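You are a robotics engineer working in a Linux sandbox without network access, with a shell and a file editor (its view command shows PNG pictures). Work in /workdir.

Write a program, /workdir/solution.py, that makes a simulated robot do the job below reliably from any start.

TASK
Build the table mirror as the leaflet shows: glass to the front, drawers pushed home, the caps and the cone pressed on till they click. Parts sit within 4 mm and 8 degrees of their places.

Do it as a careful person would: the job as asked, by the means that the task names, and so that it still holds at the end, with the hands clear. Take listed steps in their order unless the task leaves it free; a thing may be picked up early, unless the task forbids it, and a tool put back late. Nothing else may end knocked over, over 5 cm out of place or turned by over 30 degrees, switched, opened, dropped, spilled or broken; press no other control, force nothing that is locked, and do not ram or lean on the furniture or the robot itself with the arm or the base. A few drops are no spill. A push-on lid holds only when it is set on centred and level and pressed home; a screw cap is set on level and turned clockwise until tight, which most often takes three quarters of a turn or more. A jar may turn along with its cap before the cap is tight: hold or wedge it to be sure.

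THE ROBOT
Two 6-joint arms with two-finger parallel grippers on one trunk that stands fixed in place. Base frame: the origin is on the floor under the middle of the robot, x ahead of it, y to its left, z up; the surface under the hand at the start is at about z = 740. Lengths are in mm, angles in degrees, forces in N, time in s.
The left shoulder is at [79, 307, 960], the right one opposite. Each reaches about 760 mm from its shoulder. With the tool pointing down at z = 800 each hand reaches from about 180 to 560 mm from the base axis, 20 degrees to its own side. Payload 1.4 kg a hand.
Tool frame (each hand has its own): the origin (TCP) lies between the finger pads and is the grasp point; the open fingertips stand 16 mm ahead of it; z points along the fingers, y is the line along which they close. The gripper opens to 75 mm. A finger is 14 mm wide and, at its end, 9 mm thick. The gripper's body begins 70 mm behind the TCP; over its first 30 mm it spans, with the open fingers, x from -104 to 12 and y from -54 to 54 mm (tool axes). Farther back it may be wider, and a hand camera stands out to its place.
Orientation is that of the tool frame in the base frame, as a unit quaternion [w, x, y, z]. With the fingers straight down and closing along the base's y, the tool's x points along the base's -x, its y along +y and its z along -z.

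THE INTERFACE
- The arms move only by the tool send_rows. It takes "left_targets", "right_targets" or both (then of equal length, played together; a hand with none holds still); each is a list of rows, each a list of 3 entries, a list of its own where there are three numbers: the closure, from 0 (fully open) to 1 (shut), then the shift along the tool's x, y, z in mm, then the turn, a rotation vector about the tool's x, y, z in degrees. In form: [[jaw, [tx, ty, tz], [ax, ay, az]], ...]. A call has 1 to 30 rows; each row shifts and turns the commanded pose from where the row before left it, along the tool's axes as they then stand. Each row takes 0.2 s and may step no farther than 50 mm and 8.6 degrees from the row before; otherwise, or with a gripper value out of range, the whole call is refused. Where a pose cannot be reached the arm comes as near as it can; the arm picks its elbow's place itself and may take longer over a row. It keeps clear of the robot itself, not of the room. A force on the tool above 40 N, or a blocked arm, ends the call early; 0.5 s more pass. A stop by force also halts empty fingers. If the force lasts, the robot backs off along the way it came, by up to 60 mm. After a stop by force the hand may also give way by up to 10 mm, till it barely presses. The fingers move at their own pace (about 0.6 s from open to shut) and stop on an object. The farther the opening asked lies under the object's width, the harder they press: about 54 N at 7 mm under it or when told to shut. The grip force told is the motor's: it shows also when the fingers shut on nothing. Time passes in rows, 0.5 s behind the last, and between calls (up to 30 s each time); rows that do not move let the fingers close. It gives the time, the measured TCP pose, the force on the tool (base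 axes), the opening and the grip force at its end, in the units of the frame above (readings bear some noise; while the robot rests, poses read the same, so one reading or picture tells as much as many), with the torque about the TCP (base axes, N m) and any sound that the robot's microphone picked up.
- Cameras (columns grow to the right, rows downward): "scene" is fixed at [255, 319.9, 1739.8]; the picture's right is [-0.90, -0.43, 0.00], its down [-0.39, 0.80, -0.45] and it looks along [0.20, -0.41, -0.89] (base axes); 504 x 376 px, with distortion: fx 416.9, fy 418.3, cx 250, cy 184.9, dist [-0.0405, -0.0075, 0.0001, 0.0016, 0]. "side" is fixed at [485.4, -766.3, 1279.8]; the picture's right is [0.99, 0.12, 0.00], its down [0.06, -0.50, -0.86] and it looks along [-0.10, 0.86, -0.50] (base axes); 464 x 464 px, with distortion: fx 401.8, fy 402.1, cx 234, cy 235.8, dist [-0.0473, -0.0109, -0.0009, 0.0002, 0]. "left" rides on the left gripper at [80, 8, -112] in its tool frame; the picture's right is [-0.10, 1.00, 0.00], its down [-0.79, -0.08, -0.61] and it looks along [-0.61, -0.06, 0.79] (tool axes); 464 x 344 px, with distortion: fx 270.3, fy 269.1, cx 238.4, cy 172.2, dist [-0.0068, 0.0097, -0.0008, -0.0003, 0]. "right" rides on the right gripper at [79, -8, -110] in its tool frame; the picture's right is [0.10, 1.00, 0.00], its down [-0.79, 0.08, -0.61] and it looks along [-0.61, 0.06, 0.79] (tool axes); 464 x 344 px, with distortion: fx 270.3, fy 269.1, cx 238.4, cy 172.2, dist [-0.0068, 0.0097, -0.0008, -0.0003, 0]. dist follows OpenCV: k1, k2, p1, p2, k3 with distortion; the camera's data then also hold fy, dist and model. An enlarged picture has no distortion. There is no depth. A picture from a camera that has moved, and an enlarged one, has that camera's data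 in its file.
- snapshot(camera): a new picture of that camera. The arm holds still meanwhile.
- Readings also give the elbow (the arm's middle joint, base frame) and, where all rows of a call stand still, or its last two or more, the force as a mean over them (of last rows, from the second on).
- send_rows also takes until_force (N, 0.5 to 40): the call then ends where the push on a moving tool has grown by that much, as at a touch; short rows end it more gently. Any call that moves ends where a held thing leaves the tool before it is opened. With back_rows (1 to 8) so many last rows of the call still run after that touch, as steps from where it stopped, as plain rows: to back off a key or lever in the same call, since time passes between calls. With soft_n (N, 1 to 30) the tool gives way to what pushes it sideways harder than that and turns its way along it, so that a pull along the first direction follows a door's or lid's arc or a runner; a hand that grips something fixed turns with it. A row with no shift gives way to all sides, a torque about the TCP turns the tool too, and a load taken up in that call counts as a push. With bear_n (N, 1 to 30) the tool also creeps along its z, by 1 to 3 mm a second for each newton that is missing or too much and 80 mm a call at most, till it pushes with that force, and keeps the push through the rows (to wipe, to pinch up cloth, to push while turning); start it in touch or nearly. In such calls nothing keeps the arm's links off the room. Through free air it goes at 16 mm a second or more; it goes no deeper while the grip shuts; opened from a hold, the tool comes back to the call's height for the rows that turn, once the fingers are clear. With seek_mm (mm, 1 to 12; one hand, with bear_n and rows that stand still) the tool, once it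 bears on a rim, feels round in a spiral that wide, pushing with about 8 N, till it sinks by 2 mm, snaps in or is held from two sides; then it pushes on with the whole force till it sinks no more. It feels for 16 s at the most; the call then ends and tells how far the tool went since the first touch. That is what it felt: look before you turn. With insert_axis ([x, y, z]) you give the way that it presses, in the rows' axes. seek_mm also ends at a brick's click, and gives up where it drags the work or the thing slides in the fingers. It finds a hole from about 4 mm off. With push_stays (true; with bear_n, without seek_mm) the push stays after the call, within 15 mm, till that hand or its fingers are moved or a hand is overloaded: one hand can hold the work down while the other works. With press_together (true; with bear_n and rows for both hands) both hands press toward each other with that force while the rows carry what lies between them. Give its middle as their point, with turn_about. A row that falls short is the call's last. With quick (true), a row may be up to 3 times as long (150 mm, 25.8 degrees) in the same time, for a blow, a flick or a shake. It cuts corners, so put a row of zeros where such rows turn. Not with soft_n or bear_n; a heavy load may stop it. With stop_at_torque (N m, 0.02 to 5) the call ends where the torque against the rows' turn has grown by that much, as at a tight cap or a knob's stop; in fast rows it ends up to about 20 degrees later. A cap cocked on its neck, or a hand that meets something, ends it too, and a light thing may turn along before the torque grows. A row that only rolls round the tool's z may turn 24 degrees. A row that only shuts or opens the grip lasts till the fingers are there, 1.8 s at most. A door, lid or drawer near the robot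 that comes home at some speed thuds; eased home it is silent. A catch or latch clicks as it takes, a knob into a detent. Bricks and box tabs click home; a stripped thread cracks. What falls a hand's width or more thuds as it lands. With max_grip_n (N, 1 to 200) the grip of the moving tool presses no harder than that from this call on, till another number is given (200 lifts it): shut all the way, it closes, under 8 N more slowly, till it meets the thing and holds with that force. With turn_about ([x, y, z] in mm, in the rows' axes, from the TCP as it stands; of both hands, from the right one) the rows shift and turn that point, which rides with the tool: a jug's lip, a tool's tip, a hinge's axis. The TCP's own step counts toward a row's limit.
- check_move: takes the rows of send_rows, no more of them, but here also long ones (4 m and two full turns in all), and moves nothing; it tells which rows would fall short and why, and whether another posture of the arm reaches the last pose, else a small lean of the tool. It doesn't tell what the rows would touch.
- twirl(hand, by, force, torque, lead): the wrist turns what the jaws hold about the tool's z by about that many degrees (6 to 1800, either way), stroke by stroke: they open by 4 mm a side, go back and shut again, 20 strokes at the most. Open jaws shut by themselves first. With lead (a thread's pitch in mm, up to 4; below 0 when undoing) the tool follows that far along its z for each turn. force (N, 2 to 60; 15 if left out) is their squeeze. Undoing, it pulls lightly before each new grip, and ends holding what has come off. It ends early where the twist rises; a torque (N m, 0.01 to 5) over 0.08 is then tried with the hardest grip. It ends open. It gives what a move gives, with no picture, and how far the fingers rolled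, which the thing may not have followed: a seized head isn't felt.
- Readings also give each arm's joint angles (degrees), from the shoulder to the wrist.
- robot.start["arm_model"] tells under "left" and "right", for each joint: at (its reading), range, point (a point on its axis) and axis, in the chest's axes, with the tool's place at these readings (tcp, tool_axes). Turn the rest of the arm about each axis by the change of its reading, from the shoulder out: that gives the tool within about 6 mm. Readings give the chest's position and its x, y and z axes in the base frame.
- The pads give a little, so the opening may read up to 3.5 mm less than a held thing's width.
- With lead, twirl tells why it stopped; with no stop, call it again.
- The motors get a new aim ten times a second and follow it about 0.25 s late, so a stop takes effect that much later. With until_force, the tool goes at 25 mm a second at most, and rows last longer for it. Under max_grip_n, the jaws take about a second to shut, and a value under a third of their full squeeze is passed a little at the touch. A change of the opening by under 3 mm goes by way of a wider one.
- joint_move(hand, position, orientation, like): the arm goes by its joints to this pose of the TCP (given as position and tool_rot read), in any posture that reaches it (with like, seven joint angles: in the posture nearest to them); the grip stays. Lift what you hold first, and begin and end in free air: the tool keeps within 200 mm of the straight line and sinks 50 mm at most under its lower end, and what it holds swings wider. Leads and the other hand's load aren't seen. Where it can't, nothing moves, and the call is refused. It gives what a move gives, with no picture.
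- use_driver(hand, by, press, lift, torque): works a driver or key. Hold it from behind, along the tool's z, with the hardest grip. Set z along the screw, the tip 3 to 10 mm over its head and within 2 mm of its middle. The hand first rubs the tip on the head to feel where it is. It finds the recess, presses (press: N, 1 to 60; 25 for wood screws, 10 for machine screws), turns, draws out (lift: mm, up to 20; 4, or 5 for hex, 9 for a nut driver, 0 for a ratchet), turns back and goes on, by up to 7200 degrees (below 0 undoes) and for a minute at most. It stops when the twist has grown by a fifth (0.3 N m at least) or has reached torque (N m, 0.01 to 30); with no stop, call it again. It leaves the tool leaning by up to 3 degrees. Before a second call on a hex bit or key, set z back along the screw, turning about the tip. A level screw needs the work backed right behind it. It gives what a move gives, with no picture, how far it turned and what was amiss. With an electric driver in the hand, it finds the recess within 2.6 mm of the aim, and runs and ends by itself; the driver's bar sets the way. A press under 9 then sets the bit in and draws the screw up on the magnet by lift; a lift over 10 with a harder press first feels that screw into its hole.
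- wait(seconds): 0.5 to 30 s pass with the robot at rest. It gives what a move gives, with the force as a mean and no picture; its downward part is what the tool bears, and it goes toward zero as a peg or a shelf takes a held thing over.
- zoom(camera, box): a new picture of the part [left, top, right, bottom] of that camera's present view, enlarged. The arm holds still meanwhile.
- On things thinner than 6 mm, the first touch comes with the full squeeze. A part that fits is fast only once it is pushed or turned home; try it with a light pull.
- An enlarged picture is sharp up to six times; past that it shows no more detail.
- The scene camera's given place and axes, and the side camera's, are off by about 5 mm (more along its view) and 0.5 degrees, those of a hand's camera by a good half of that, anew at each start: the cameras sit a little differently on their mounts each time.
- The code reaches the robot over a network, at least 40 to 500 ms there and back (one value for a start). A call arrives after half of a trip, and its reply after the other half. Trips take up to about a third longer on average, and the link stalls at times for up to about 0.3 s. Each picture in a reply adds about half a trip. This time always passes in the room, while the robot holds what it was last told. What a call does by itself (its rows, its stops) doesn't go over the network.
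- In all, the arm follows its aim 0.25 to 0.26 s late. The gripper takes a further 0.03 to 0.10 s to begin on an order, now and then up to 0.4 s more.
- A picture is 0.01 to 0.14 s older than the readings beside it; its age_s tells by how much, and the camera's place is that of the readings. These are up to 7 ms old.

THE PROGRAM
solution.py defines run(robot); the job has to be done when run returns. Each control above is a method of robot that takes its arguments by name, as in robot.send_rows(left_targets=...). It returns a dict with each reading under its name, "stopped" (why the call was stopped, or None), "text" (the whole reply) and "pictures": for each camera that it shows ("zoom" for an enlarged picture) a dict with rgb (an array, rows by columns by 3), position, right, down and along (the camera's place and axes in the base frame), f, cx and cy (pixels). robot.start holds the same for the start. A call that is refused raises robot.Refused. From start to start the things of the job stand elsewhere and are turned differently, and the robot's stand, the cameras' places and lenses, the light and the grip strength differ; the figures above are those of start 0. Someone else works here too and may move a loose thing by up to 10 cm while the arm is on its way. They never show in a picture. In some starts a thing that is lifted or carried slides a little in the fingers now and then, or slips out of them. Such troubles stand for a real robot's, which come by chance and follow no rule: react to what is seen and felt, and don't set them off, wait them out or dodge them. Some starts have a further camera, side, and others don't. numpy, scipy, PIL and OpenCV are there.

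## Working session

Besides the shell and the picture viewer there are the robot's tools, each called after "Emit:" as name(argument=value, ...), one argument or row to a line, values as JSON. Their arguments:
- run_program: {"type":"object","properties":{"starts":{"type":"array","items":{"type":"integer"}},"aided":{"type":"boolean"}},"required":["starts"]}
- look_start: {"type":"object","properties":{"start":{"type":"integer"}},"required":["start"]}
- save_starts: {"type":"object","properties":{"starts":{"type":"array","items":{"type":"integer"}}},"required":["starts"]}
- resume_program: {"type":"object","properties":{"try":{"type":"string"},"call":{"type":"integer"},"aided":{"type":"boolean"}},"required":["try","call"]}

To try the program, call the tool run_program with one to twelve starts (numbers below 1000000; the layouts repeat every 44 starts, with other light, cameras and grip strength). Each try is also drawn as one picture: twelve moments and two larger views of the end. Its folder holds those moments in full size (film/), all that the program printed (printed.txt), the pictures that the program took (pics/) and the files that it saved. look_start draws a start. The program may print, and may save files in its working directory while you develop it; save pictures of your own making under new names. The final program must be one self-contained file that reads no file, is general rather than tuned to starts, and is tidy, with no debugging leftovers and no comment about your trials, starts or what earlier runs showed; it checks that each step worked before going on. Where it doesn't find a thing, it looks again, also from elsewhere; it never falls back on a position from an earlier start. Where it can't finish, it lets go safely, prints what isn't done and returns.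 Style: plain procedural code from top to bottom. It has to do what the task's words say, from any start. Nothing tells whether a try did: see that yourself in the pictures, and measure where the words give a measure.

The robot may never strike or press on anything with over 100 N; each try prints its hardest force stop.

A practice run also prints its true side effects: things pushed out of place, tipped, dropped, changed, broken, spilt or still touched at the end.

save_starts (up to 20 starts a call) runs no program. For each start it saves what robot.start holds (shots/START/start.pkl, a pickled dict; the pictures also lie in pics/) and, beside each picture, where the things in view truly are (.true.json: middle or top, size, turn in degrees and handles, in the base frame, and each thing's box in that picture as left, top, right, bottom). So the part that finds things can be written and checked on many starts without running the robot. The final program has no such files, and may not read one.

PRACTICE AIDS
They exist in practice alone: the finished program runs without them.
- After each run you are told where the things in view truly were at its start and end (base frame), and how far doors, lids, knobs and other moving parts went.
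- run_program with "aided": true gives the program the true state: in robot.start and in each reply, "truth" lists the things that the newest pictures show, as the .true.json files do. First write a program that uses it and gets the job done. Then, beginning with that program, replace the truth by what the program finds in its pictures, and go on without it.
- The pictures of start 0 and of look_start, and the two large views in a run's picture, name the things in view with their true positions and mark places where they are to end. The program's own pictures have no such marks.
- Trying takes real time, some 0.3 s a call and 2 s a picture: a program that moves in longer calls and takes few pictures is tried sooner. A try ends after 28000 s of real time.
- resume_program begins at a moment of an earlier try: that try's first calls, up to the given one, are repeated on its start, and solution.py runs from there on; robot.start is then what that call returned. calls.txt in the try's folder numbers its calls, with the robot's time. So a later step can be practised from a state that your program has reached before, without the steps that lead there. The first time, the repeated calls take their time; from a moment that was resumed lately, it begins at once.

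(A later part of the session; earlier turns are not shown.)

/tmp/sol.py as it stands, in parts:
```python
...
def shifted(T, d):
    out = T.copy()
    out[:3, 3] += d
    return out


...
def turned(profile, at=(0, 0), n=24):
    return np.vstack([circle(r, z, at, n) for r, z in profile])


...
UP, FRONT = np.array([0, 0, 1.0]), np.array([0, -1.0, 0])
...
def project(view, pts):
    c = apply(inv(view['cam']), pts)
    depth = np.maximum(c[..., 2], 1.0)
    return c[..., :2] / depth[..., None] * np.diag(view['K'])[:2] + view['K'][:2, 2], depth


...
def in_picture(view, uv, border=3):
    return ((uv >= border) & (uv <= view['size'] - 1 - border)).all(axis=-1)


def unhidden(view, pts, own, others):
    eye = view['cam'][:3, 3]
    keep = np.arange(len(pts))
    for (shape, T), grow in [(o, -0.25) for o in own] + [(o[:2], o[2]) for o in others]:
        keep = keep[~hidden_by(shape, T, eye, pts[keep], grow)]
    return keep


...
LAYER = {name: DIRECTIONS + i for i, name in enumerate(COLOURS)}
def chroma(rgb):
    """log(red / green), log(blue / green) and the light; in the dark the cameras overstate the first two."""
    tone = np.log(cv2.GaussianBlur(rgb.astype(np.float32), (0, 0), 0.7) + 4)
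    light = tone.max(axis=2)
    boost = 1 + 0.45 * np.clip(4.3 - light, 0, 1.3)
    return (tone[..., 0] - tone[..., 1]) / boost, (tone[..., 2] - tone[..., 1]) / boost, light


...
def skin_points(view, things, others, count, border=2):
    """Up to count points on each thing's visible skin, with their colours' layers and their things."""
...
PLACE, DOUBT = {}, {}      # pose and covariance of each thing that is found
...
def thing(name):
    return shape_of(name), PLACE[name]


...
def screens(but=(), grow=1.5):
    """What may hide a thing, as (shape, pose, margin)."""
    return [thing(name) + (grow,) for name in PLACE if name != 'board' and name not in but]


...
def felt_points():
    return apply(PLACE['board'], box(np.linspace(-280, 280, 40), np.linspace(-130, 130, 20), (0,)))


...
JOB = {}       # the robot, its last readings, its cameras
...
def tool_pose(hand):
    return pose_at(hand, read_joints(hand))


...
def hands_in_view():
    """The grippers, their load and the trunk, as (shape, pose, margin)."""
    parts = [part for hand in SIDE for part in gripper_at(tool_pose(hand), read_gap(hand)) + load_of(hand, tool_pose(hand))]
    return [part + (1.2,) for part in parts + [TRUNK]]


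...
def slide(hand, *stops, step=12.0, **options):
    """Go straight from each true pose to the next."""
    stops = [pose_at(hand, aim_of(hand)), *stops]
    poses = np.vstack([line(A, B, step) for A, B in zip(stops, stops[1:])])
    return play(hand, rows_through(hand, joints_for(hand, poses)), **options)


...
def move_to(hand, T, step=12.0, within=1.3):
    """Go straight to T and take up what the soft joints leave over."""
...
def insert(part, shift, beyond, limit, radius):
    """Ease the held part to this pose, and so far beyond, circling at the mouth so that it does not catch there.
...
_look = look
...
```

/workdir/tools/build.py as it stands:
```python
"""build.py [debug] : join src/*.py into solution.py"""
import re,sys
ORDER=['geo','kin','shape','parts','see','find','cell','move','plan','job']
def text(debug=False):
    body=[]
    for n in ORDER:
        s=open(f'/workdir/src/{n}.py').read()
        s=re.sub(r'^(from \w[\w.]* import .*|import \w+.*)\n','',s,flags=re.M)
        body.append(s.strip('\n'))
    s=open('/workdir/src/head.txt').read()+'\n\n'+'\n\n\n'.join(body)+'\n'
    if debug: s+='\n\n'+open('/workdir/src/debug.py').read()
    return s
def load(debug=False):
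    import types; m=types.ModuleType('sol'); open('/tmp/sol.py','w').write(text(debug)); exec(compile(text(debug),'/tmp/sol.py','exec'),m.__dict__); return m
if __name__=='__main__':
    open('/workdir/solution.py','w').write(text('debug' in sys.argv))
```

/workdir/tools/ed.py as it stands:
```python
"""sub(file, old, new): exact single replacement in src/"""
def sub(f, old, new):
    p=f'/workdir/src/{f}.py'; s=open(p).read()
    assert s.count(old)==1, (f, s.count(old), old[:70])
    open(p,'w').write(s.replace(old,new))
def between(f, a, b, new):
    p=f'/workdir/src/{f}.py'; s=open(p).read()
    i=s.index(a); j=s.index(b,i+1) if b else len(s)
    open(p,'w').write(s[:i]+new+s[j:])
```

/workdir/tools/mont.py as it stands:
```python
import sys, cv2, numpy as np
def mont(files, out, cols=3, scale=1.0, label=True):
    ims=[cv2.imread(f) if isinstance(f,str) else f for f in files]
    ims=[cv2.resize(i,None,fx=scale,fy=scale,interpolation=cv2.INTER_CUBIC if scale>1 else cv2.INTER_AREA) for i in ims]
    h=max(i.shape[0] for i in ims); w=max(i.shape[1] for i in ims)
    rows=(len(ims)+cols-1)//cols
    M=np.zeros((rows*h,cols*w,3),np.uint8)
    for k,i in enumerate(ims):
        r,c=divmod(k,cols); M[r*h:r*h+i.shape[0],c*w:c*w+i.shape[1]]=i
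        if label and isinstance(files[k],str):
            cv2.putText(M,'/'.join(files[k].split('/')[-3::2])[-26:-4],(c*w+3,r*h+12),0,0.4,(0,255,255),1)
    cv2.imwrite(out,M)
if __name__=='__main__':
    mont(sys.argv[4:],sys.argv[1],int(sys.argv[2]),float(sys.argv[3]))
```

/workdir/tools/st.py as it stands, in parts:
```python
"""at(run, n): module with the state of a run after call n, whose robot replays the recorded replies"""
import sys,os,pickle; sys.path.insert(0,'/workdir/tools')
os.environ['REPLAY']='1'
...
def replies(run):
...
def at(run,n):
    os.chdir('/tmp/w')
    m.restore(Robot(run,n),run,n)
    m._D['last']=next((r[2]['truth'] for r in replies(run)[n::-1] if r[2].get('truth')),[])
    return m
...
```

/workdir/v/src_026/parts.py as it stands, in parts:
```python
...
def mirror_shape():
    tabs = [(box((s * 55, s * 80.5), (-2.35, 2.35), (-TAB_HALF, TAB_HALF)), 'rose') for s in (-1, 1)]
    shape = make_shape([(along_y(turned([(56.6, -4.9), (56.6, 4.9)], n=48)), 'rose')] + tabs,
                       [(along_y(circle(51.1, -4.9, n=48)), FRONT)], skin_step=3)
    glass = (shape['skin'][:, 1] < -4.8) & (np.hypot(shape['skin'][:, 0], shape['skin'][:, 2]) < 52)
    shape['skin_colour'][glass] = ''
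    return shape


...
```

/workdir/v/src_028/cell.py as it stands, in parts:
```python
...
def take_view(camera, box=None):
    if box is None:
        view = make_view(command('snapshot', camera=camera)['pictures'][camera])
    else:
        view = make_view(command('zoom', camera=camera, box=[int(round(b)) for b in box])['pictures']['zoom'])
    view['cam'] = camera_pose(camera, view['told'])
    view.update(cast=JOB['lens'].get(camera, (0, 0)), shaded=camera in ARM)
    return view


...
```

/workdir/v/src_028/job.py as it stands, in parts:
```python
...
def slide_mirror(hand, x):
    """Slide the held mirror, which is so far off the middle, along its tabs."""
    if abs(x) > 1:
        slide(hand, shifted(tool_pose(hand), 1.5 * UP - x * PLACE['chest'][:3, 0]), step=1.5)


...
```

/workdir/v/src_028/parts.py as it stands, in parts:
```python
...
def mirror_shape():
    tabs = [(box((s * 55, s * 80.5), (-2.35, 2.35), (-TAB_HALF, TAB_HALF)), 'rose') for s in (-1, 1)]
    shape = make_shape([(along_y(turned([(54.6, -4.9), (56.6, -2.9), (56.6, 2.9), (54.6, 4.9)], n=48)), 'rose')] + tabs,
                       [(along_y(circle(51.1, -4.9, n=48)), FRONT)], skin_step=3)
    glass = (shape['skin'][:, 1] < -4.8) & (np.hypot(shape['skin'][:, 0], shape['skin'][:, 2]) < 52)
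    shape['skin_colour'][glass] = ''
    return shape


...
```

```bash
cd /workdir && python3 - <<'E'
import sys; sys.path.insert(0,'tools')
from ed import *
sub('parts',"""turned([(54.6, -4.9), (56.6, -2.9), (56.6, 2.9), (54.6, 4.9)], n=48)""","""turned([(56.6, -4.9), (56.6, 4.9)], n=48)""")
sub('job',"""    if abs(x) > 1:
        slide(hand, shifted(tool_pose(hand), 1.5 * UP - x * PLACE['chest'][:3, 0]), step=1.5)
""","""    if abs(x) > 0.7:
        move_to(hand, shifted(tool_pose(hand), 1.5 * UP - x * PLACE['chest'][:3, 0]), 1.5, 0.8)
""")
E
awk -F'[][]' '$2>=36 && $2<=80' runs/031_start61/debug.txt | cut -c1-210 | grep -v "^\[[0-9]*\]   [lr] " | head -40; echo; awk -F'[][]' '$2>=296 && $2<=312' runs/031_start61/debug.txt | cut -c1-210 | grep -v "^\[[0-9]*\]   [lr] " | head
```

```text
[37] LOOK r dish found fix [-0.6  0.2  0.7] m 329/441
[37]    dish moved [-0.5 -0.5 -0.   0.  -0.   0. ] inchest [  33.7 -150.4    0. ] r[ 0.   0.  82.7] err [ 0.5  0.  -0. ] ttilt 0
[41] PUT_DOWN t=86
[41] APPROACH t=86
[43] LOOK r board found fix [-1.   1.1 -0.2] m 231/302 0.36(0.84,0.19,84) 0.37(0.85,0.19,82)
[43]    held dish slid [ 0.3  0.   0.4 -0.  -0.   0. ] inchest [142.4  33.   69.8] r[  0.6   0.1 142.7] err [-1.6  2.  -1.2] ttilt 0
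[44] LINE_UP t=96
[46] LOOK r board found fix [ 0.8  0.7 -0.6] m 730/937 0.54(0.88,0.45,120) 0.57(0.90,0.47,118)
[46]    held dish slid [-0.1  0.3 -0.6  0.   0.2 -0. ] inchest [168.9  29.9  25.8] r[ -0.5   0.6 143.5] err [-1.   2.2 -0.3] ttilt 0
[47]    lag [-0.3 -1.  -1.6]
[47] LET_GO t=103
[52] LOOK r dish hidden fix [-0.3  0.7  0.1] m 689/1018 0.00(0.00,0.00,0)
[52] TROUBLE the dish does not stand where it was put
[52] RECOVER t=110
[56] SURVEY t=115
[64] STOCK missing [] chest est [524.7  33.3 785. ] y-82.8 t0.0 true [533.0, 34.0, 785.0] y-83.0 t0
[64] NEXT_STEP t=134
[64] SET_CHEST t=134
[64] TAKE chest left pitch 36 w 22.4 cost 5.0 t=137
[67] LOOK l chest found fix [ 1.8  3.3 -1.1] m 645/834 0.72(0.78,0.88,313)
[67]    chest moved [-2.  -0.2  0.   0.   0.   0.3] est [522.8  33.2 785. ] y-82.5 t0.0 true [533.0, 34.0, 785.0] y-83.0 t0
[69] LOOK l chest found fix [-1.4 -1.5 -0.2] m 385/507
[69]    chest moved [ 0.6 -0.1 -0.   0.   0.  -0.2] est [523.3  33.  785. ] y-82.6 t0.0 true [533.0, 34.0, 785.0] y-83.0 t0
[72] PUT_DOWN t=156
[72] APPROACH t=156
[73] TROUBLE the chest has left the fingers
[73] RECOVER t=159
[75] SURVEY t=162

[297] INSPECT right t=680
[299] LOOK r chest found fix [-0.3 -0.3 -0.8] m 1061/1428 0.57(0.71,0.71,514)
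[299]    chest moved [-0.4  0.6  0.   0.   0.   0.1] est [468.2 -48.  785. ] y-89.5 t0.0 true [477.0, -47.0, 785.0] y-90.0 t0
[299] MEASURE cone True 0.72(0.89,0.73,193) off [-0.4 -0.7  0.8] inchest [ 49.9 -21.8  53.1] r[ 0.6 -1.5 90. ] err [-0.1  0.   0.7] ttilt 0
[299] NEXT_STEP t=683
[299] BRING dish t=683
[299] TAKE dish right pitch 22 w 44.2 cost 4.6 t=684
[303] LOOK r dish hidden fix [0.6 1.8 0.2] m 763/1005 0.00(0.00,0.00,0)
[303] TROUBLE the dish is not seen where it was
[303] RECOVER t=696
```

```bash
cd /workdir && awk -F'[][]' '$2>=255 && $2<=305' runs/031_start63/debug.txt | cut -c1-200 | grep "drawer\|lag\|PUSH" | head -30; echo; awk -F'[][]' '$2>=160 && $2<=175' runs/031_start57/debug.txt | cut -c1-200 | grep "drawer" | head
```

```text
[255]    held purple drawer slid [ 0.5  0.1 -0.3 -0.2  0.2 -0. ] inchest [  63.2 -144.7   15.1] r[-0.5  0.1  0.3] err [ 0.8 -0.7  0.8] ttilt 0
[256] ACROSS l 0.72(0.80,0.84,505) 0.76(0.81,0.91,159) held purple drawer by [ 0.2  0.5  0.3  0.2 -0.2 -0.1] inchest [  63.3 -144.1   14.9] r[-0.2 -0.1  0.2] err [ 0.9 -0.1  0.7] ttilt 0
[257]    lag [ 0.4  0.8 -0. ]
[258]    lag [-0.1 -0.5  0.7]
[259]    lag [ 0.7  0.1 -0.2]
[260]    lag [ 0.7 -0.1  0.9]
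[260] WENT_IN purple drawer []
[265] MEASURE purple drawer True 0.73(0.84,0.81,507) off [ -0.6 -43.9   1.2] inchest [ 63.5 -89.7  13. ] r[ 0.5 -0.   0.1] err [ 0.5 -0.2  1.3] ttilt 0
[265] PUSH_HOME purple drawer t=547
[271]    lag [-0.4  0.5 -0.5]
[272]    lag [-0.6  0.7 -0.1]
[273]    lag [-0.1  1.1  0.4]
[277] MEASURE purple drawer True 0.72(0.77,0.91,62) off [ 0.4 -2.5  0. ] inchest [ 64.7 -48.5  12.1] r[-0.  -0.   0.4] err [0.5 0.5 0.1] ttilt 0
[280] MEASURE purple drawer True 0.74(0.81,0.88,54) off [ 0.6 -2.5  0.1] inchest [ 64.9 -48.5  12.2] r[-0.1  0.   0.4] err [0.7 0.5 0.2] ttilt 0
[283] MEASURE purple drawer True 0.64(0.75,0.78,19) off [ 0.2 -2.2 -0. ] inchest [ 64.4 -48.2  12.1] r[0.  0.  0.2] err [0.3 0.6 0.1] ttilt 0
[283] TROUBLE not well seated: purple drawer
[291] PUSH_HOME purple drawer t=599
[297]    lag [0.2 1.3 0.4]
[301] MEASURE purple drawer True 0.63(0.71,0.83,60) off [0.7 0.8 0. ] inchest [ 65.1 -45.2  12.2] r[-0.  -0.   0.6] err [0.8 0.7 0.1] ttilt 0

[164] LOOK l purple drawer found fix [ 0.  -0.  -0.2] m 882/1121 0.65(0.73,0.84,220) 0.65(0.74,0.84,217) 0.51(0.58,0.82,196)
[164]    purple drawer moved [ 0.7 -0.1 -0.1 -0.3  0.1 -0.2] inchest [ -70.5 -174.8    0.2] r[-0.2 -0.2 59.7] err [ 1.1 -1.1  0. ] ttilt 0
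[164] TAKE purple drawer right pitch 24 w 58 cost 1.1 t=347
[167] LOOK r purple drawer gone fix [-0.2 -0.4 -0.7] m 316/545 0.03(0.07,0.21,180)
[167] TROUBLE the purple drawer is not seen where it was
[175] SEEK purple drawer 1 0.56(0.65,0.80,113) 0.71(0.84,0.78,79) 0.52(0.71,0.62,124) 0.59(0.80,0.62,79) 0.74(0.87,0.79,78) 0.56(0.76,0.64,78) 0.52(0.61,0.79,110) 0.42(0.56,0.64,110) 0.62(0.70,0.85,82
[175] EXAMINE purple drawer t=367
```

```bash
cd /workdir && python3 tools/mont.py v/a.png 2 1.0 runs/031_start61/dbg/{0046,0052,0303,0064s}.jpg; grep "^\[\(4[7-9]\|5[0-2]\|30[0-3]\)\]   [lr]" runs/031_start61/debug.txt | cut -c1-200; grep "true\|truly" runs/031_start61/debug.txt | grep dish | head -3 | cut -c1-300
```

```text
[47]   r 10 d[  0.1  -1.2 -27.5]  p[ 584.2 -128.1  777.6] F[-0.2 -0.9  0.9] gap 42.2 
[48]   r 1 d[ 1.  -0.1  1.5]  p[ 586.  -128.1  779.1] F[-2.8 -2.3  0.5] gap 42.2 
[49]   r 1 d[0. 0. 0.]  p[ 584.6 -128.   777.6] F[-1.2  0.1 -0.6] gap 54.3 
[50]   r 6 d[ -7.9 -16.1  45.8]  p[ 577.6 -143.8  821.9] F[ 0.9 -0.2 -0.2] gap 54.3 
[300]   l 21 d[-260.4  -14.2  104.5]  p[155.2 365.9 995.9] F[ 0.  -0.7 -0.9] gap 75.0 
[301]   r 17 d[137.   26.2 -35.9]  p[ 577.1 -142.8  823.1] F[ 0.1 -0.5  0.7] gap 64.5 
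[11] SEEK dish 1 0.48(0.86,0.37,44) 0.10(0.29,0.05,18) 0.00(0.00,0.00,0) at [378.9 -19.6 755.6] up [0. 0. 1.] t1 true [([388.0, -18.0, 756.0], 0)]
```

View /workdir/v/a.png

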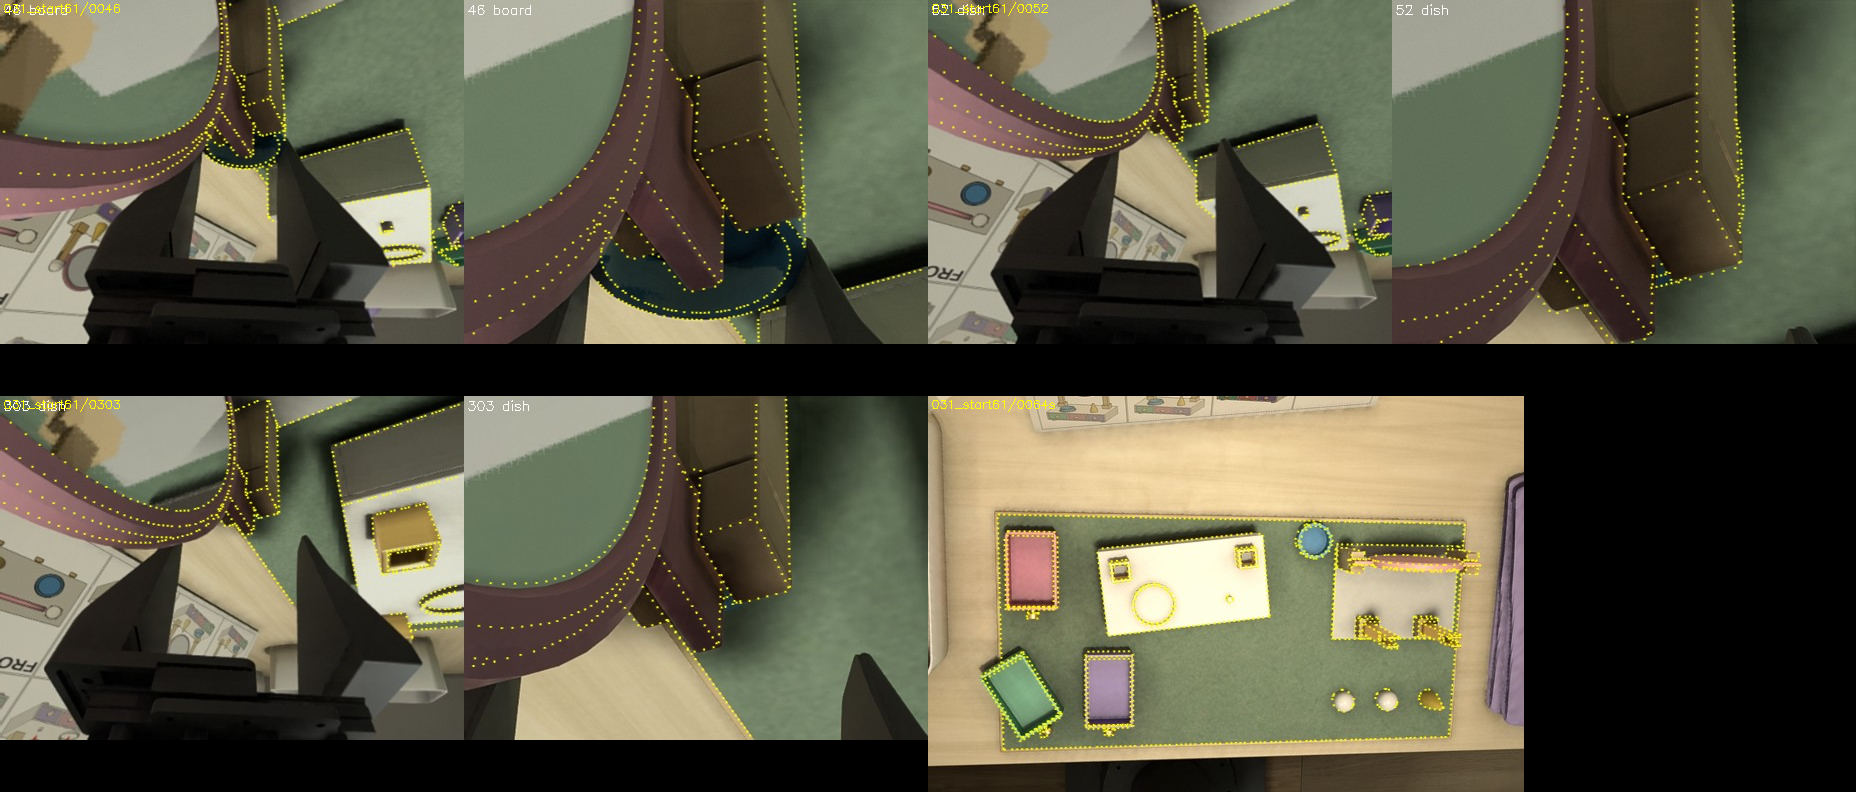

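```bash
cd /workdir && awk -F'[][]' '$2>=28' runs/031_start60/debug.txt | grep -v "^\[[0-9]*\]    \|ACROSS\|LOOK\|LINE_UP\|SEEK\|APPROACH\|LET_GO\|PUT_DOWN" | awk -F'[][]' '!/^\[[0-9]*\]   [lr] / || ($2>=155 && $2<=166)' | cut -c1-190 | head -70
```

```text
[33] NEXT_STEP t=76
[33] SET_CHEST t=76
[33] TAKE chest right pitch 12 w 22.4 cost 18.2 t=79
[53] NEXT_STEP t=133
[53] BRING green drawer t=146
[53] TAKE green drawer left pitch 0 w 58 cost 5.5 t=146
[57] TROUBLE the green drawer faces the other way
[57] RECOVER t=162
[59] SURVEY t=167
[65] STOCK missing [] chest est [375.3  10.  785. ] y-137.7 t0.0 true [358.0, 7.0, 785.0] y-138.0 t0
[65] NEXT_STEP t=173
[65] SET_CHEST t=173
[65] NEXT_STEP t=175
[65] BRING green drawer t=182
[65] TAKE green drawer left pitch 0 w 58 cost 6.2 t=183
[84] TAKE green drawer left pitch 30 w 58 cost 4.5 t=230
[110] WENT_IN green drawer []
[115] MEASURE green drawer True 0.64(0.85,0.65,510) off [  0.4 -41.6   1.4] inchest [-63.5 -87.3  12.8] r[1.  0.2 0.3] err [ 0.8 -0.6  1.5] ttilt 0
[115] PUSH_HOME green drawer t=319
[124] INSPECT t=340
[127] MEASURE green drawer True 0.77(0.81,0.92,54) off [-0.4  0.7  0. ] inchest [-64.6 -45.3  12.1] r[-0.  -0.  -0.3] err [ 0.4 -0.2  0.1] ttilt 0
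[127] NEXT_STEP t=344
[127] BRING pink drawer t=349
[127] TAKE pink drawer left pitch 30 w 58 cost 0.1 t=353
[146] TROUBLE the pink drawer cannot be brought to its place
[146] RECOVER t=397
[150] SURVEY t=404
[156] STOCK missing [] chest est [375.5  10.8 785. ] y-138.4 t0.0 true [358.0, 7.0, 785.0] y-139.0 t0
[156] NEXT_STEP t=412
[156] SET_CHEST t=412
[156] TAKE purple drawer left pitch 0 w 3 cost 3.7 t=413
[157]   l 17 d[  34.8 -170.5 -176.7]  p[217.5 204.5 825.3] F[0.2 0.1 0.1] gap 23.6 
[160]   l 6 d[  0.9   5.4 -42.1] {'until_force': 18} p[218.9 209.7 782.3] F[ 0.1 -0.2  5.2] gap 23.5 
[162]   l 2 d[-1.4 -0.9 -5.9]  p[217.7 208.9 779.9] F[ 0.3  3.2 22.6] gap 23.1 
[163]   l 1 d[-0.2 -0.  -3.6]  p[214.3 209.9 777. ] F[-2.3  4.9 35.4] gap 23.2 
[164]   l 1 d[ 3.2 -1.1 -0.6]  p[217.7 208.  780.1] F[ 0.5  2.3 23. ] gap 23.4 {'stopped': 'stopped in row 1 (left hand): the force on the tool passed its limit at 40 N (the readings are fro
[164] TROUBLE the left arm was stopped: stopped in row 1 (left hand): the force on the tool passed its limit at 40 N (the readings are from after the stop); the commanded pose is now the mea
[164] RECOVER t=434
[165]   r 0 d0 {'seconds': 1.0} p[ 154.1 -363.2  997.8] F[ 0.4  0.7 -0.5] gap 74.9 {'stops so far': '1, the hardest at 40 N'}
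[166]   l 1 d[0. 0. 0.]  p[217.7 207.  780. ] F[ 0.2  2.1 19.9] gap 23.3 {'stops so far': '1, the hardest at 40 N'}
[168] SURVEY t=447
[174] STOCK missing [] chest est [375.4  10.6 785. ] y-138.4 t0.0 true [358.0, 7.0, 785.0] y-139.0 t0
[174] NEXT_STEP t=455
[174] SET_CHEST t=455
[174] NEXT_STEP t=458
[174] BRING pink drawer t=466
[174] TAKE pink drawer left pitch 30 w 58 cost 0.4 t=472
[193] TROUBLE the pink drawer cannot be brought to its place
[193] RECOVER t=527
[197] SURVEY t=534
[203] STOCK missing [] chest est [375.5  10.6 785. ] y-138.4 t0.0 true [358.0, 7.0, 785.0] y-139.0 t0
[203] NEXT_STEP t=542
[203] SET_CHEST t=542
[203] TAKE purple drawer left pitch 0 w 3 cost 4.3 t=543
[212] TROUBLE the left arm was stopped: stopped in row 1 (left hand): the force on the tool passed its limit at 42 N (the readings are from after the stop); the commanded pose is now the mea
[212] RECOVER t=567
[216] SURVEY t=581
[222] STOCK missing [] chest est [375.5  10.6 785. ] y-138.4 t0.0 true [358.0, 7.0, 785.0] y-139.0 t0
[222] NEXT_STEP t=589
[222] SET_CHEST t=589
[222] NEXT_STEP t=592
[222] BRING pink drawer t=598
[222] TAKE pink drawer left pitch 40 w 58 cost 1.3 t=601
[241] TROUBLE the pink drawer cannot be brought to its place
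[241] RECOVER t=650
[245] SURVEY t=655
[251] STOCK missing [] chest est [375.5  10.6 785. ] y-138.4 t0.0 true [358.0, 7.0, 785.0] y-139.0 t0
[251] RECOVER t=663
[252] SURVEY t=665
[257] STOCK missing [] chest est [375.5  10.6 785. ] y-138.4 t0.0 true [358.0, 7.0, 785.0] y-139.0 t0
```

```bash
cd /workdir && awk -F'[][]' '$2>=150 && $2<=200' runs/031_start104/debug.txt | cut -c1-190 | head -60; python3 tools/mont.py v/a.png 2 1.0 runs/031_start104/dbg/{0173,0196,0207}.jpg runs/031_start104/dbg/018*s.jpg; ls runs/031_start104/dbg | tail -22 | tr '\n' ' '
```

```text
[150]   l 1 d[0. 0. 0.] {'max_grip_n': 40} p[295.6 242.  771.9] F[0.  0.5 1.2] gap 57.5 
[151]   l 3 d[-0.5 -1.1 20.1]  p[293.9 241.3 791.2] F[ 1.6 -0.5 -1.7] gap 57.5 
[151] APPROACH t=359
[152]   l 14 d[ -42.6 -191.5   41.4]  p[228.7  53.2 831.2] F[-0.2 -0.3 -0.6] gap 57.5 
[153]   r 25 d[-84.7 163.7 -44.4]  p[ 233.4 -172.8  947.3] F[-0.4  0.1  1.3] gap 74.7 
[154] LOOK r chest found fix [-2.  -1.  -2.1] m 329/546 0.60(0.70,0.79,222)
[154]    chest moved [ 0.4 -0.9 -0.   0.   0.   0.1] est [401.1  24.4 785. ] y-78.4 t0.0 true [383.0, 25.0, 785.0] y-79.0 t0
[155] LOOK l chest found fix [-1.6  2.1 -1.1] m 243/484 0.61(0.75,0.74,187) 0.62(0.75,0.75,181)
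[155]    chest moved [ 0.5  0.6  0.   0.   0.  -0.1] est [401.5  25.  785. ] y-78.5 t0.0 true [383.0, 25.0, 785.0] y-79.0 t0
[155]    held green drawer slid [-0.2 -0.3  0.4  0.1  0.9  0.3] inchest [ -65.5 -155.4   58.2] r[-1.   0.4 -0.6] err [-4.3 -3.4  1.5] ttilt 1
[156]   l 2 d[  2.1  -0.8 -42.7]  p[230.4  52.9 788.8] F[-0.1  0.3  0.4] gap 57.5 
[156] LINE_UP t=375
[157] LOOK r chest found fix [ 0.1  0.2 -0.1] m 316/534 0.56(0.66,0.79,225)
[157]    chest moved [-0.3 -0.4  0.   0.   0.   0.1] est [401.2  24.6 785. ] y-78.4 t0.0 true [383.0, 25.0, 785.0] y-79.0 t0
[159] LOOK l chest found fix [ 0.6  0.7 -0.6] m 243/467 0.23(0.44,0.31,409) 0.15(0.27,0.35,403)
[159]    chest moved [-0.3  0.2 -0.   0.   0.  -0.2] est [400.9  24.8 785. ] y-78.7 t0.0 true [383.0, 25.0, 785.0] y-79.0 t0
[159]    held green drawer slid [0. 0. 0. 0. 0. 0.] inchest [ -64.4 -151.6   15.5] r[-0.1  0.4  0.2] err [-3.6 -2.8  1.4] ttilt 1
[160] ACROSS r 0.70(0.77,0.86,494) 0.56(0.68,0.74,150) held green drawer by [ 1.5  4.  -1.7  0.2  0.2 -0.5] inchest [ -64.1 -147.5   13.4] r[ 0.1  0.6 -0.3] err [-2.9  1.2 -0.6] ttilt 1
[161]   l 3 d[2.5 0.6 1.7]  p[233.   54.7 789.7] F[ 0.4 -0.7 -0.8] gap 57.5 
[162] LOOK r chest found fix [ 0.   0.1 -0.1] m 316/534 0.58(0.67,0.80,222)
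[162]    chest moved [ 0.1 -0.3 -0.   0.   0.   0.2] est [401.1  24.5 785. ] y-78.4 t0.0 true [383.0, 25.0, 785.0] y-79.0 t0
[164] LOOK l chest found fix [-0.3 -0.3 -0.2] m 248/511 0.14(0.42,0.05,407) 0.11(0.33,0.05,293)
[164]    chest moved [ 0.2  0.7  0.   0.   0.  -0.2] est [401.2  25.2 785. ] y-78.6 t0.0 true [383.0, 25.0, 785.0] y-79.0 t0
[164]    held green drawer slid [-0.  0.  0.  0.  0.  0.] inchest [ -64.6 -145.3   14.1] r[0.3 0.  0.2] err [-2.2  0.9 -0.7] ttilt 0
[165] ACROSS r 0.71(0.78,0.86,488) 0.57(0.71,0.72,148) held green drawer by [ 0.5 -0.4  0.4  0.2 -0.  -0.2] inchest [ -64.6 -145.6   14.1] r[ 0.4  0.  -0.1] err [-2.   0.6 -0.6] ttilt 0
[166]   l 24 d[12.8  2.   0.7]  p[244.9  57.4 791.1] F[-1.4  0.1  0.1] gap 57.5 
[166]    lag [ 0.9  0.7 -0.6]
[167]   l 5 d[14.5  2.9 -0.1]  p[259.7  60.3 789.9] F[-0.5  0.6 -0.2] gap 57.5 
[167]    lag [0.8 0.4 0.4]
[168]   l 5 d[14.5  2.9 -0.2]  p[274.9  63.8 789.9] F[-0.7  0.2 -1. ] gap 57.5 
[168]    lag [ 1.3 -0.4  0.2]
[169]   l 5 d[14.5  2.9 -0.2]  p[288.6  66.9 789.7] F[-0.4  0.5 -0.1] gap 57.5 
[169]    lag [1.7 0.4 0.3]
[169] WENT_IN green drawer []
[169] LET_GO t=399
[170]   l 1 d[-0.7  1.6 -0.3]  p[288.8  67.  789.7] F[-0.1  0.2  0.2] gap 57.5 
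[171]   l 1 d[0. 0. 0.]  p[288.6  67.1 789.7] F[ 0.  -0.1 -0.1] gap 68.5 
[172]   l 8 d[-13.2  -2.8  66.4]  p[275.4  63.8 855.8] F[-0.5  0.8 -1.2] gap 68.5 
[173] LOOK l chest gone fix [ 1.2  0.1 -0.1] m 497/738 0.28(0.71,0.13,442)
[173] TROUBLE the chest is not where it was
[173] RECOVER t=404
[174]   r 0 d0 {'seconds': 1.0} p[ 233.2 -172.7  946.8] F[-0.4 -0.3 -0.1] gap 74.7 
[175]   l 1 d[0. 0. 0.]  p[275.6  63.5 856.2] F[-0.2 -0.7 -1.1] gap 68.5 
[176]   l 1 d[-1.5  0.6 -0. ]  p[274.2  64.5 856.6] F[ 1.3 -0.3 -0.9] gap 68.5 
[177]   l 10 d[ 1.3  0.1 89.8]  p[274.6  63.2 945.2] F[-0.9  0.9 -1.4] gap 68.5 
[178]   r 4 d[-0.5 -0.5 35.7]  p[ 233.9 -172.4  980.8] F[-1.2 -1.1 -0.7] gap 74.7 
[178] SURVEY t=409
[179]   l 14 d[-177.8  269.5   58.2]  p[153.2 366.1 997.9] F[-1.  -0.6 -1.4] gap 68.5 
[180]   r 21 d[-161.8  -57.7   71.2]  p[ 153.8 -364.5  998.6] F[-0.3  0.3 -0.4] gap 74.7 
[185] STOCK missing [] chest est [402.1  25.4 785. ] y-78.3 t0.0 true [383.0, 25.0, 785.0] y-79.0 t0
[185] NEXT_STEP t=419
[185] SET_CHEST t=419
[185] NEXT_STEP t=421
[185] PUSH_HOME green drawer t=423
[186]   l 30 d[-196.5 -196.  -142.3]  p[236.6  50.9 860.3] F[0.6 0.2 1. ] gap 0.0 
[187]   l 2 d[ -0.6  -0.2 -46.8]  p[236.8  50.8 814.3] F[-0.1  0.1  1. ] gap 0.0 
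[188] LOOK l chest found fix [ 1.4 -1.7 -1.2] m 387/505 0.38(0.71,0.33,402)
[188]    chest moved MUCH [3.  3.3 0.  0.  0.  0.2] est [405.1  28.7 785. ] y-78.1 t0.0 true [383.0, 25.0, 785.0] y-79.0 t0
[189]   l 5 d[  9.    7.2 -24.3]  p[245.8  57.2 787.8] F[-0.6 -0.5  0.2] gap 0.0 
[190]   l 2 d[6.9 2.1 2.2]  p[252.8  59.2 789.5] F[ 0.7 -0.1  0.8] gap 0.0 
0148.jpg 0154.jpg 0155.jpg 0157.jpg 0159.jpg 0160.jpg 0162.jpg 0164.jpg 0165.jpg 0173.jpg 0185s.jpg 0188.jpg 0196.jpg 0204s.jpg 0207.jpg 0215s.jpg 0218.jpg 0224.jpg 0232s.jpg 0235.jpg 0243s.jpg 0249s.jpg 
```

```bash
cd /workdir && python3 tools/mont.py v/a.png 2 1.0 runs/031_start104/dbg/{0164,0173,0196,0207,0224,0185s}.jpg; grep "LOOK\|TROUBLE" runs/031_start104/debug.txt | tail -12 | cut -c1-150
```

```text
[173] LOOK l chest gone fix [ 1.2  0.1 -0.1] m 497/738 0.28(0.71,0.13,442)
[173] TROUBLE the chest is not where it was
[188] LOOK l chest found fix [ 1.4 -1.7 -1.2] m 387/505 0.38(0.71,0.33,402)
[196] LOOK l chest gone fix [-1.  -2.8  1.9] m 466/703 0.31(0.74,0.17,396)
[196] TROUBLE the chest is not where it was
[207] LOOK l chest gone fix [-3.5  3.5 -1.8] m 457/694 0.31(0.75,0.17,420)
[207] TROUBLE the chest is not where it was
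[218] LOOK l chest found fix [-0.4 -0.4  0.2] m 456/684 0.35(0.75,0.23,414)
[224] LOOK l chest gone fix [ 1.9 -1.3  1.4] m 442/710 0.32(0.75,0.17,396)
[224] TROUBLE the chest is not where it was
[235] LOOK l chest gone fix [-1.2  0.8 -1.4] m 408/658 0.31(0.74,0.16,413)
[235] TROUBLE the chest is not where it was
```

View /workdir/v/a.png

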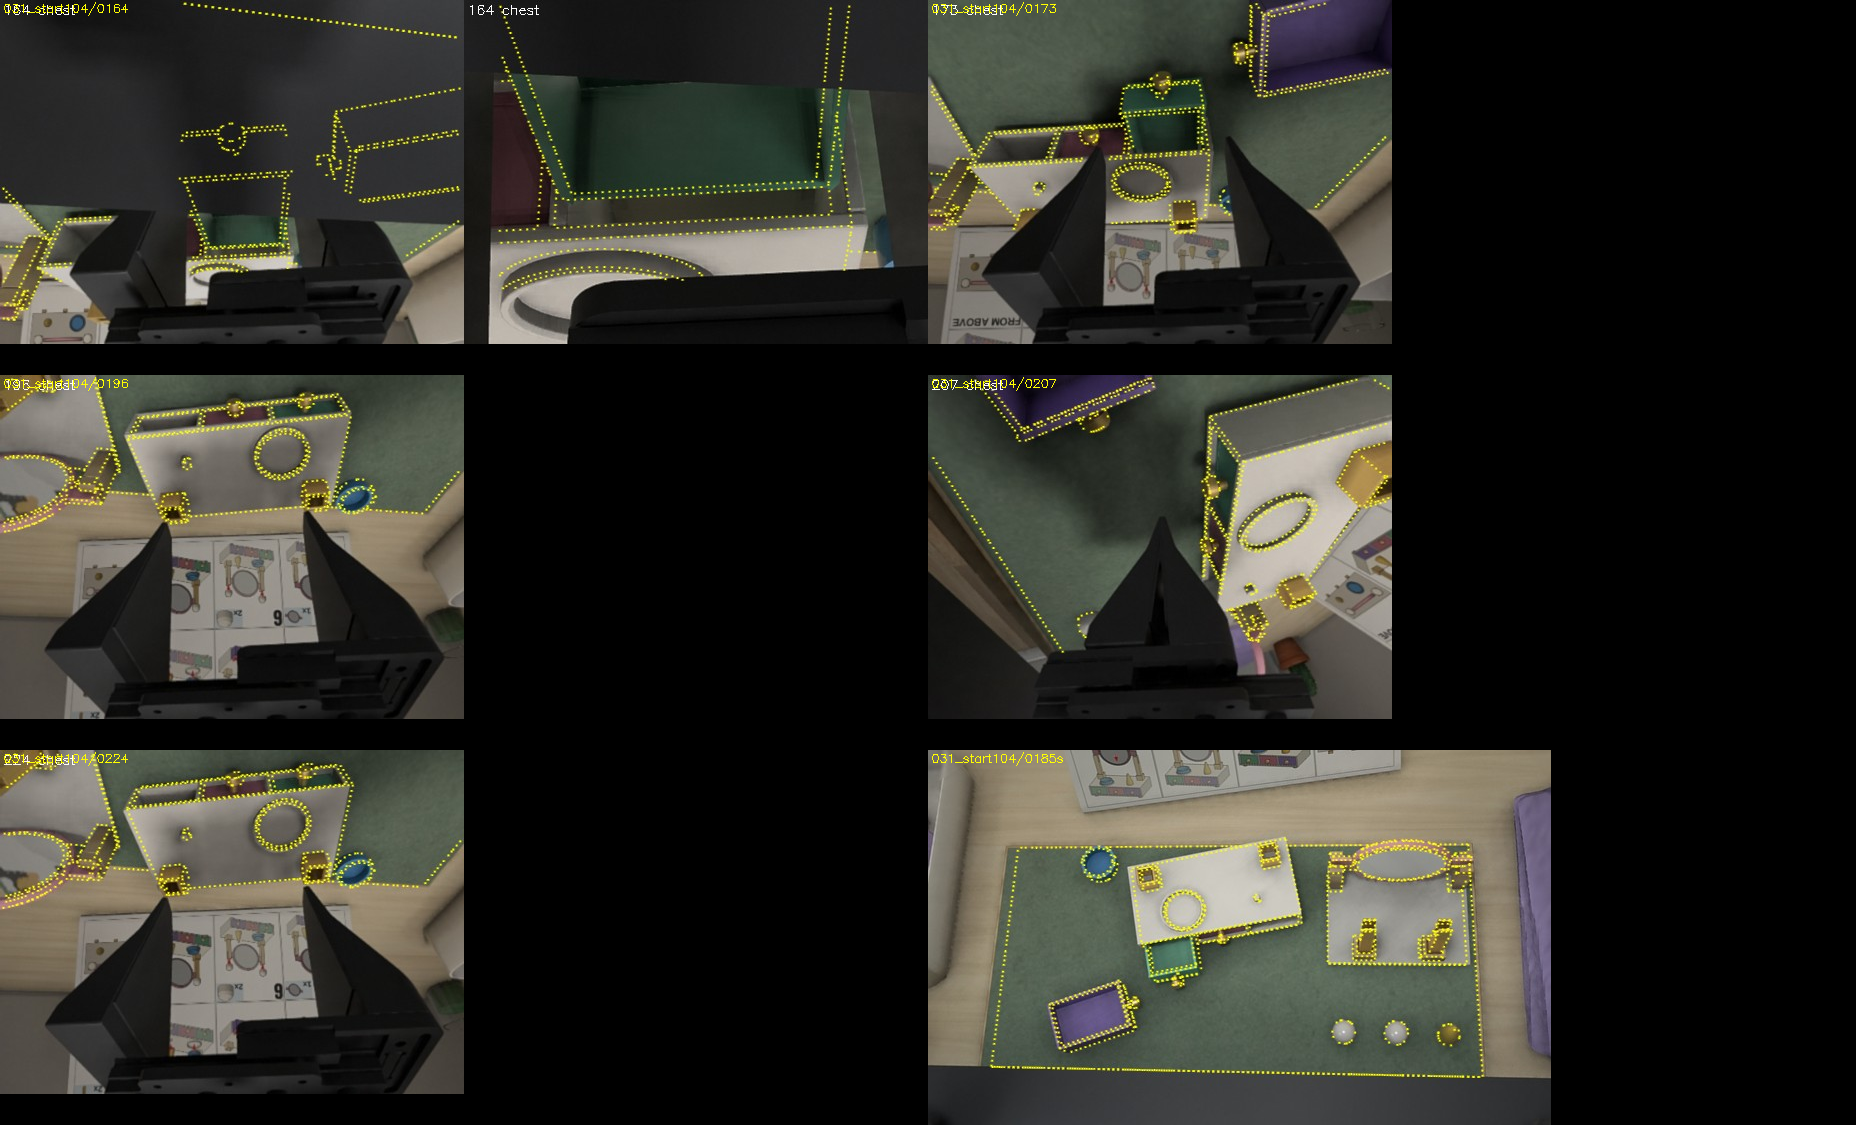

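```bash
cd /workdir && cat > /tmp/m2.py <<'E'
import sys,re; sys.path.insert(0,'/workdir/tools')
import st; from st import *
m=st.m
np.set_printoptions(precision=2)
run='031_start104'
for n in (173,196,207,224):
    at(run,n); print(m.JOB['lens'])
    hand='left'; m.JOB['robot'].n=n-1
    R=replies(run)
    k=n if R[n][0]=='snapshot' else n-1
    at(run,k-1)
    m._look(hand,'chest',(),False); v=m.JOB['views'][0]
    a,b,l=m.chroma(v['rgb'])
    pts,lay,_=m.skin_points(v,[m.thing('chest')],m.hands_in_view(),150)
    k=lay==m.LAYER['white']; u,w=np.round(m.project(v,pts[k])[0]).astype(int).T
    print(n,'cast',np.round(v['cast'],2),'white',np.percentile(a[w,u],[10,50,90]),np.percentile(b[w,u],[10,50,90]),np.percentile(l[w,u],[10,50,90]))
    pts=m.felt_points(); pts=pts[m.in_picture(v,m.project(v,pts)[0])]; pts=pts[m.unhidden(v,pts,[],m.hands_in_view()+m.screens())]
    u,w=np.round(m.project(v,pts)[0]).astype(int).T
    print('   felt',np.percentile(a[w,u],[10,50,90]),np.percentile(b[w,u],[10,50,90]),np.percentile(l[w,u],[10,50,90]))
E
OMP_NUM_THREADS=1 timeout 300 python3 /tmp/m2.py; ls runs/031_start60/film; python3 tools/mont.py v/a.png 2 1.0 runs/031_start60/dbg/{0159,0161,0156s,0011s}.jpg
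```

```text
{'scene': [-0.028694047927856445, 0.0024093723297119174], 'left': [0.1479502773284912, 0.10119644165039063], 'right': [-0.03975874125957489, 0.008065853118896488]}
173 cast [0.15 0.1 ] white [-0.01  0.04  0.15] [-0.16 -0.06 -0.05] [3.88 4.43 5.1 ]
   felt [-0.13 -0.11 -0.09] [-0.18 -0.17 -0.15] [3.9  4.5  4.57]
{'scene': [-0.03265871047973633, 0.0042072868347168], 'left': [0.15134511947631835, 0.1027495002746582], 'right': [-0.03975874125957489, 0.008065853118896488]}
196 cast [0.15 0.1 ] white [0.02 0.05 0.19] [-0.13 -0.06 -0.05] [4.26 4.66 4.99]
   felt [-0.12 -0.11 -0.09] [-0.18 -0.17 -0.16] [4.25 4.55 4.62]
{'scene': [-0.032690420150756835, 0.004314336776733402], 'left': [0.12542146690189837, 0.09052323907613755], 'right': [-0.03975874125957489, 0.008065853118896488]}
207 cast [0.13 0.09] white [-0.    0.04  0.04] [-0.1  -0.05 -0.05] [4.13 5.22 5.33]
   felt [-0.13 -0.11 -0.1 ] [-0.17 -0.16 -0.14] [3.9  4.41 4.56]
{'scene': [-0.033141984939575195, 0.004119787216186527], 'left': [0.15068756103515624, 0.10128251075744629], 'right': [-0.03975874125957489, 0.008065853118896488]}
224 cast [0.15 0.1 ] white [0.01 0.05 0.18] [-0.12 -0.06 -0.05] [4.29 4.64 4.97]
   felt [-0.12 -0.11 -0.09] [-0.18 -0.17 -0.16] [4.28 4.55 4.62]
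00_0s.png
01_27s.png
02_53s.png
03_79s.png
04_120s.png
05_160s.png
06_203s.png
07_255s.png
08_316s.png
09_391s.png
10_469s.png
11_516s.png
```

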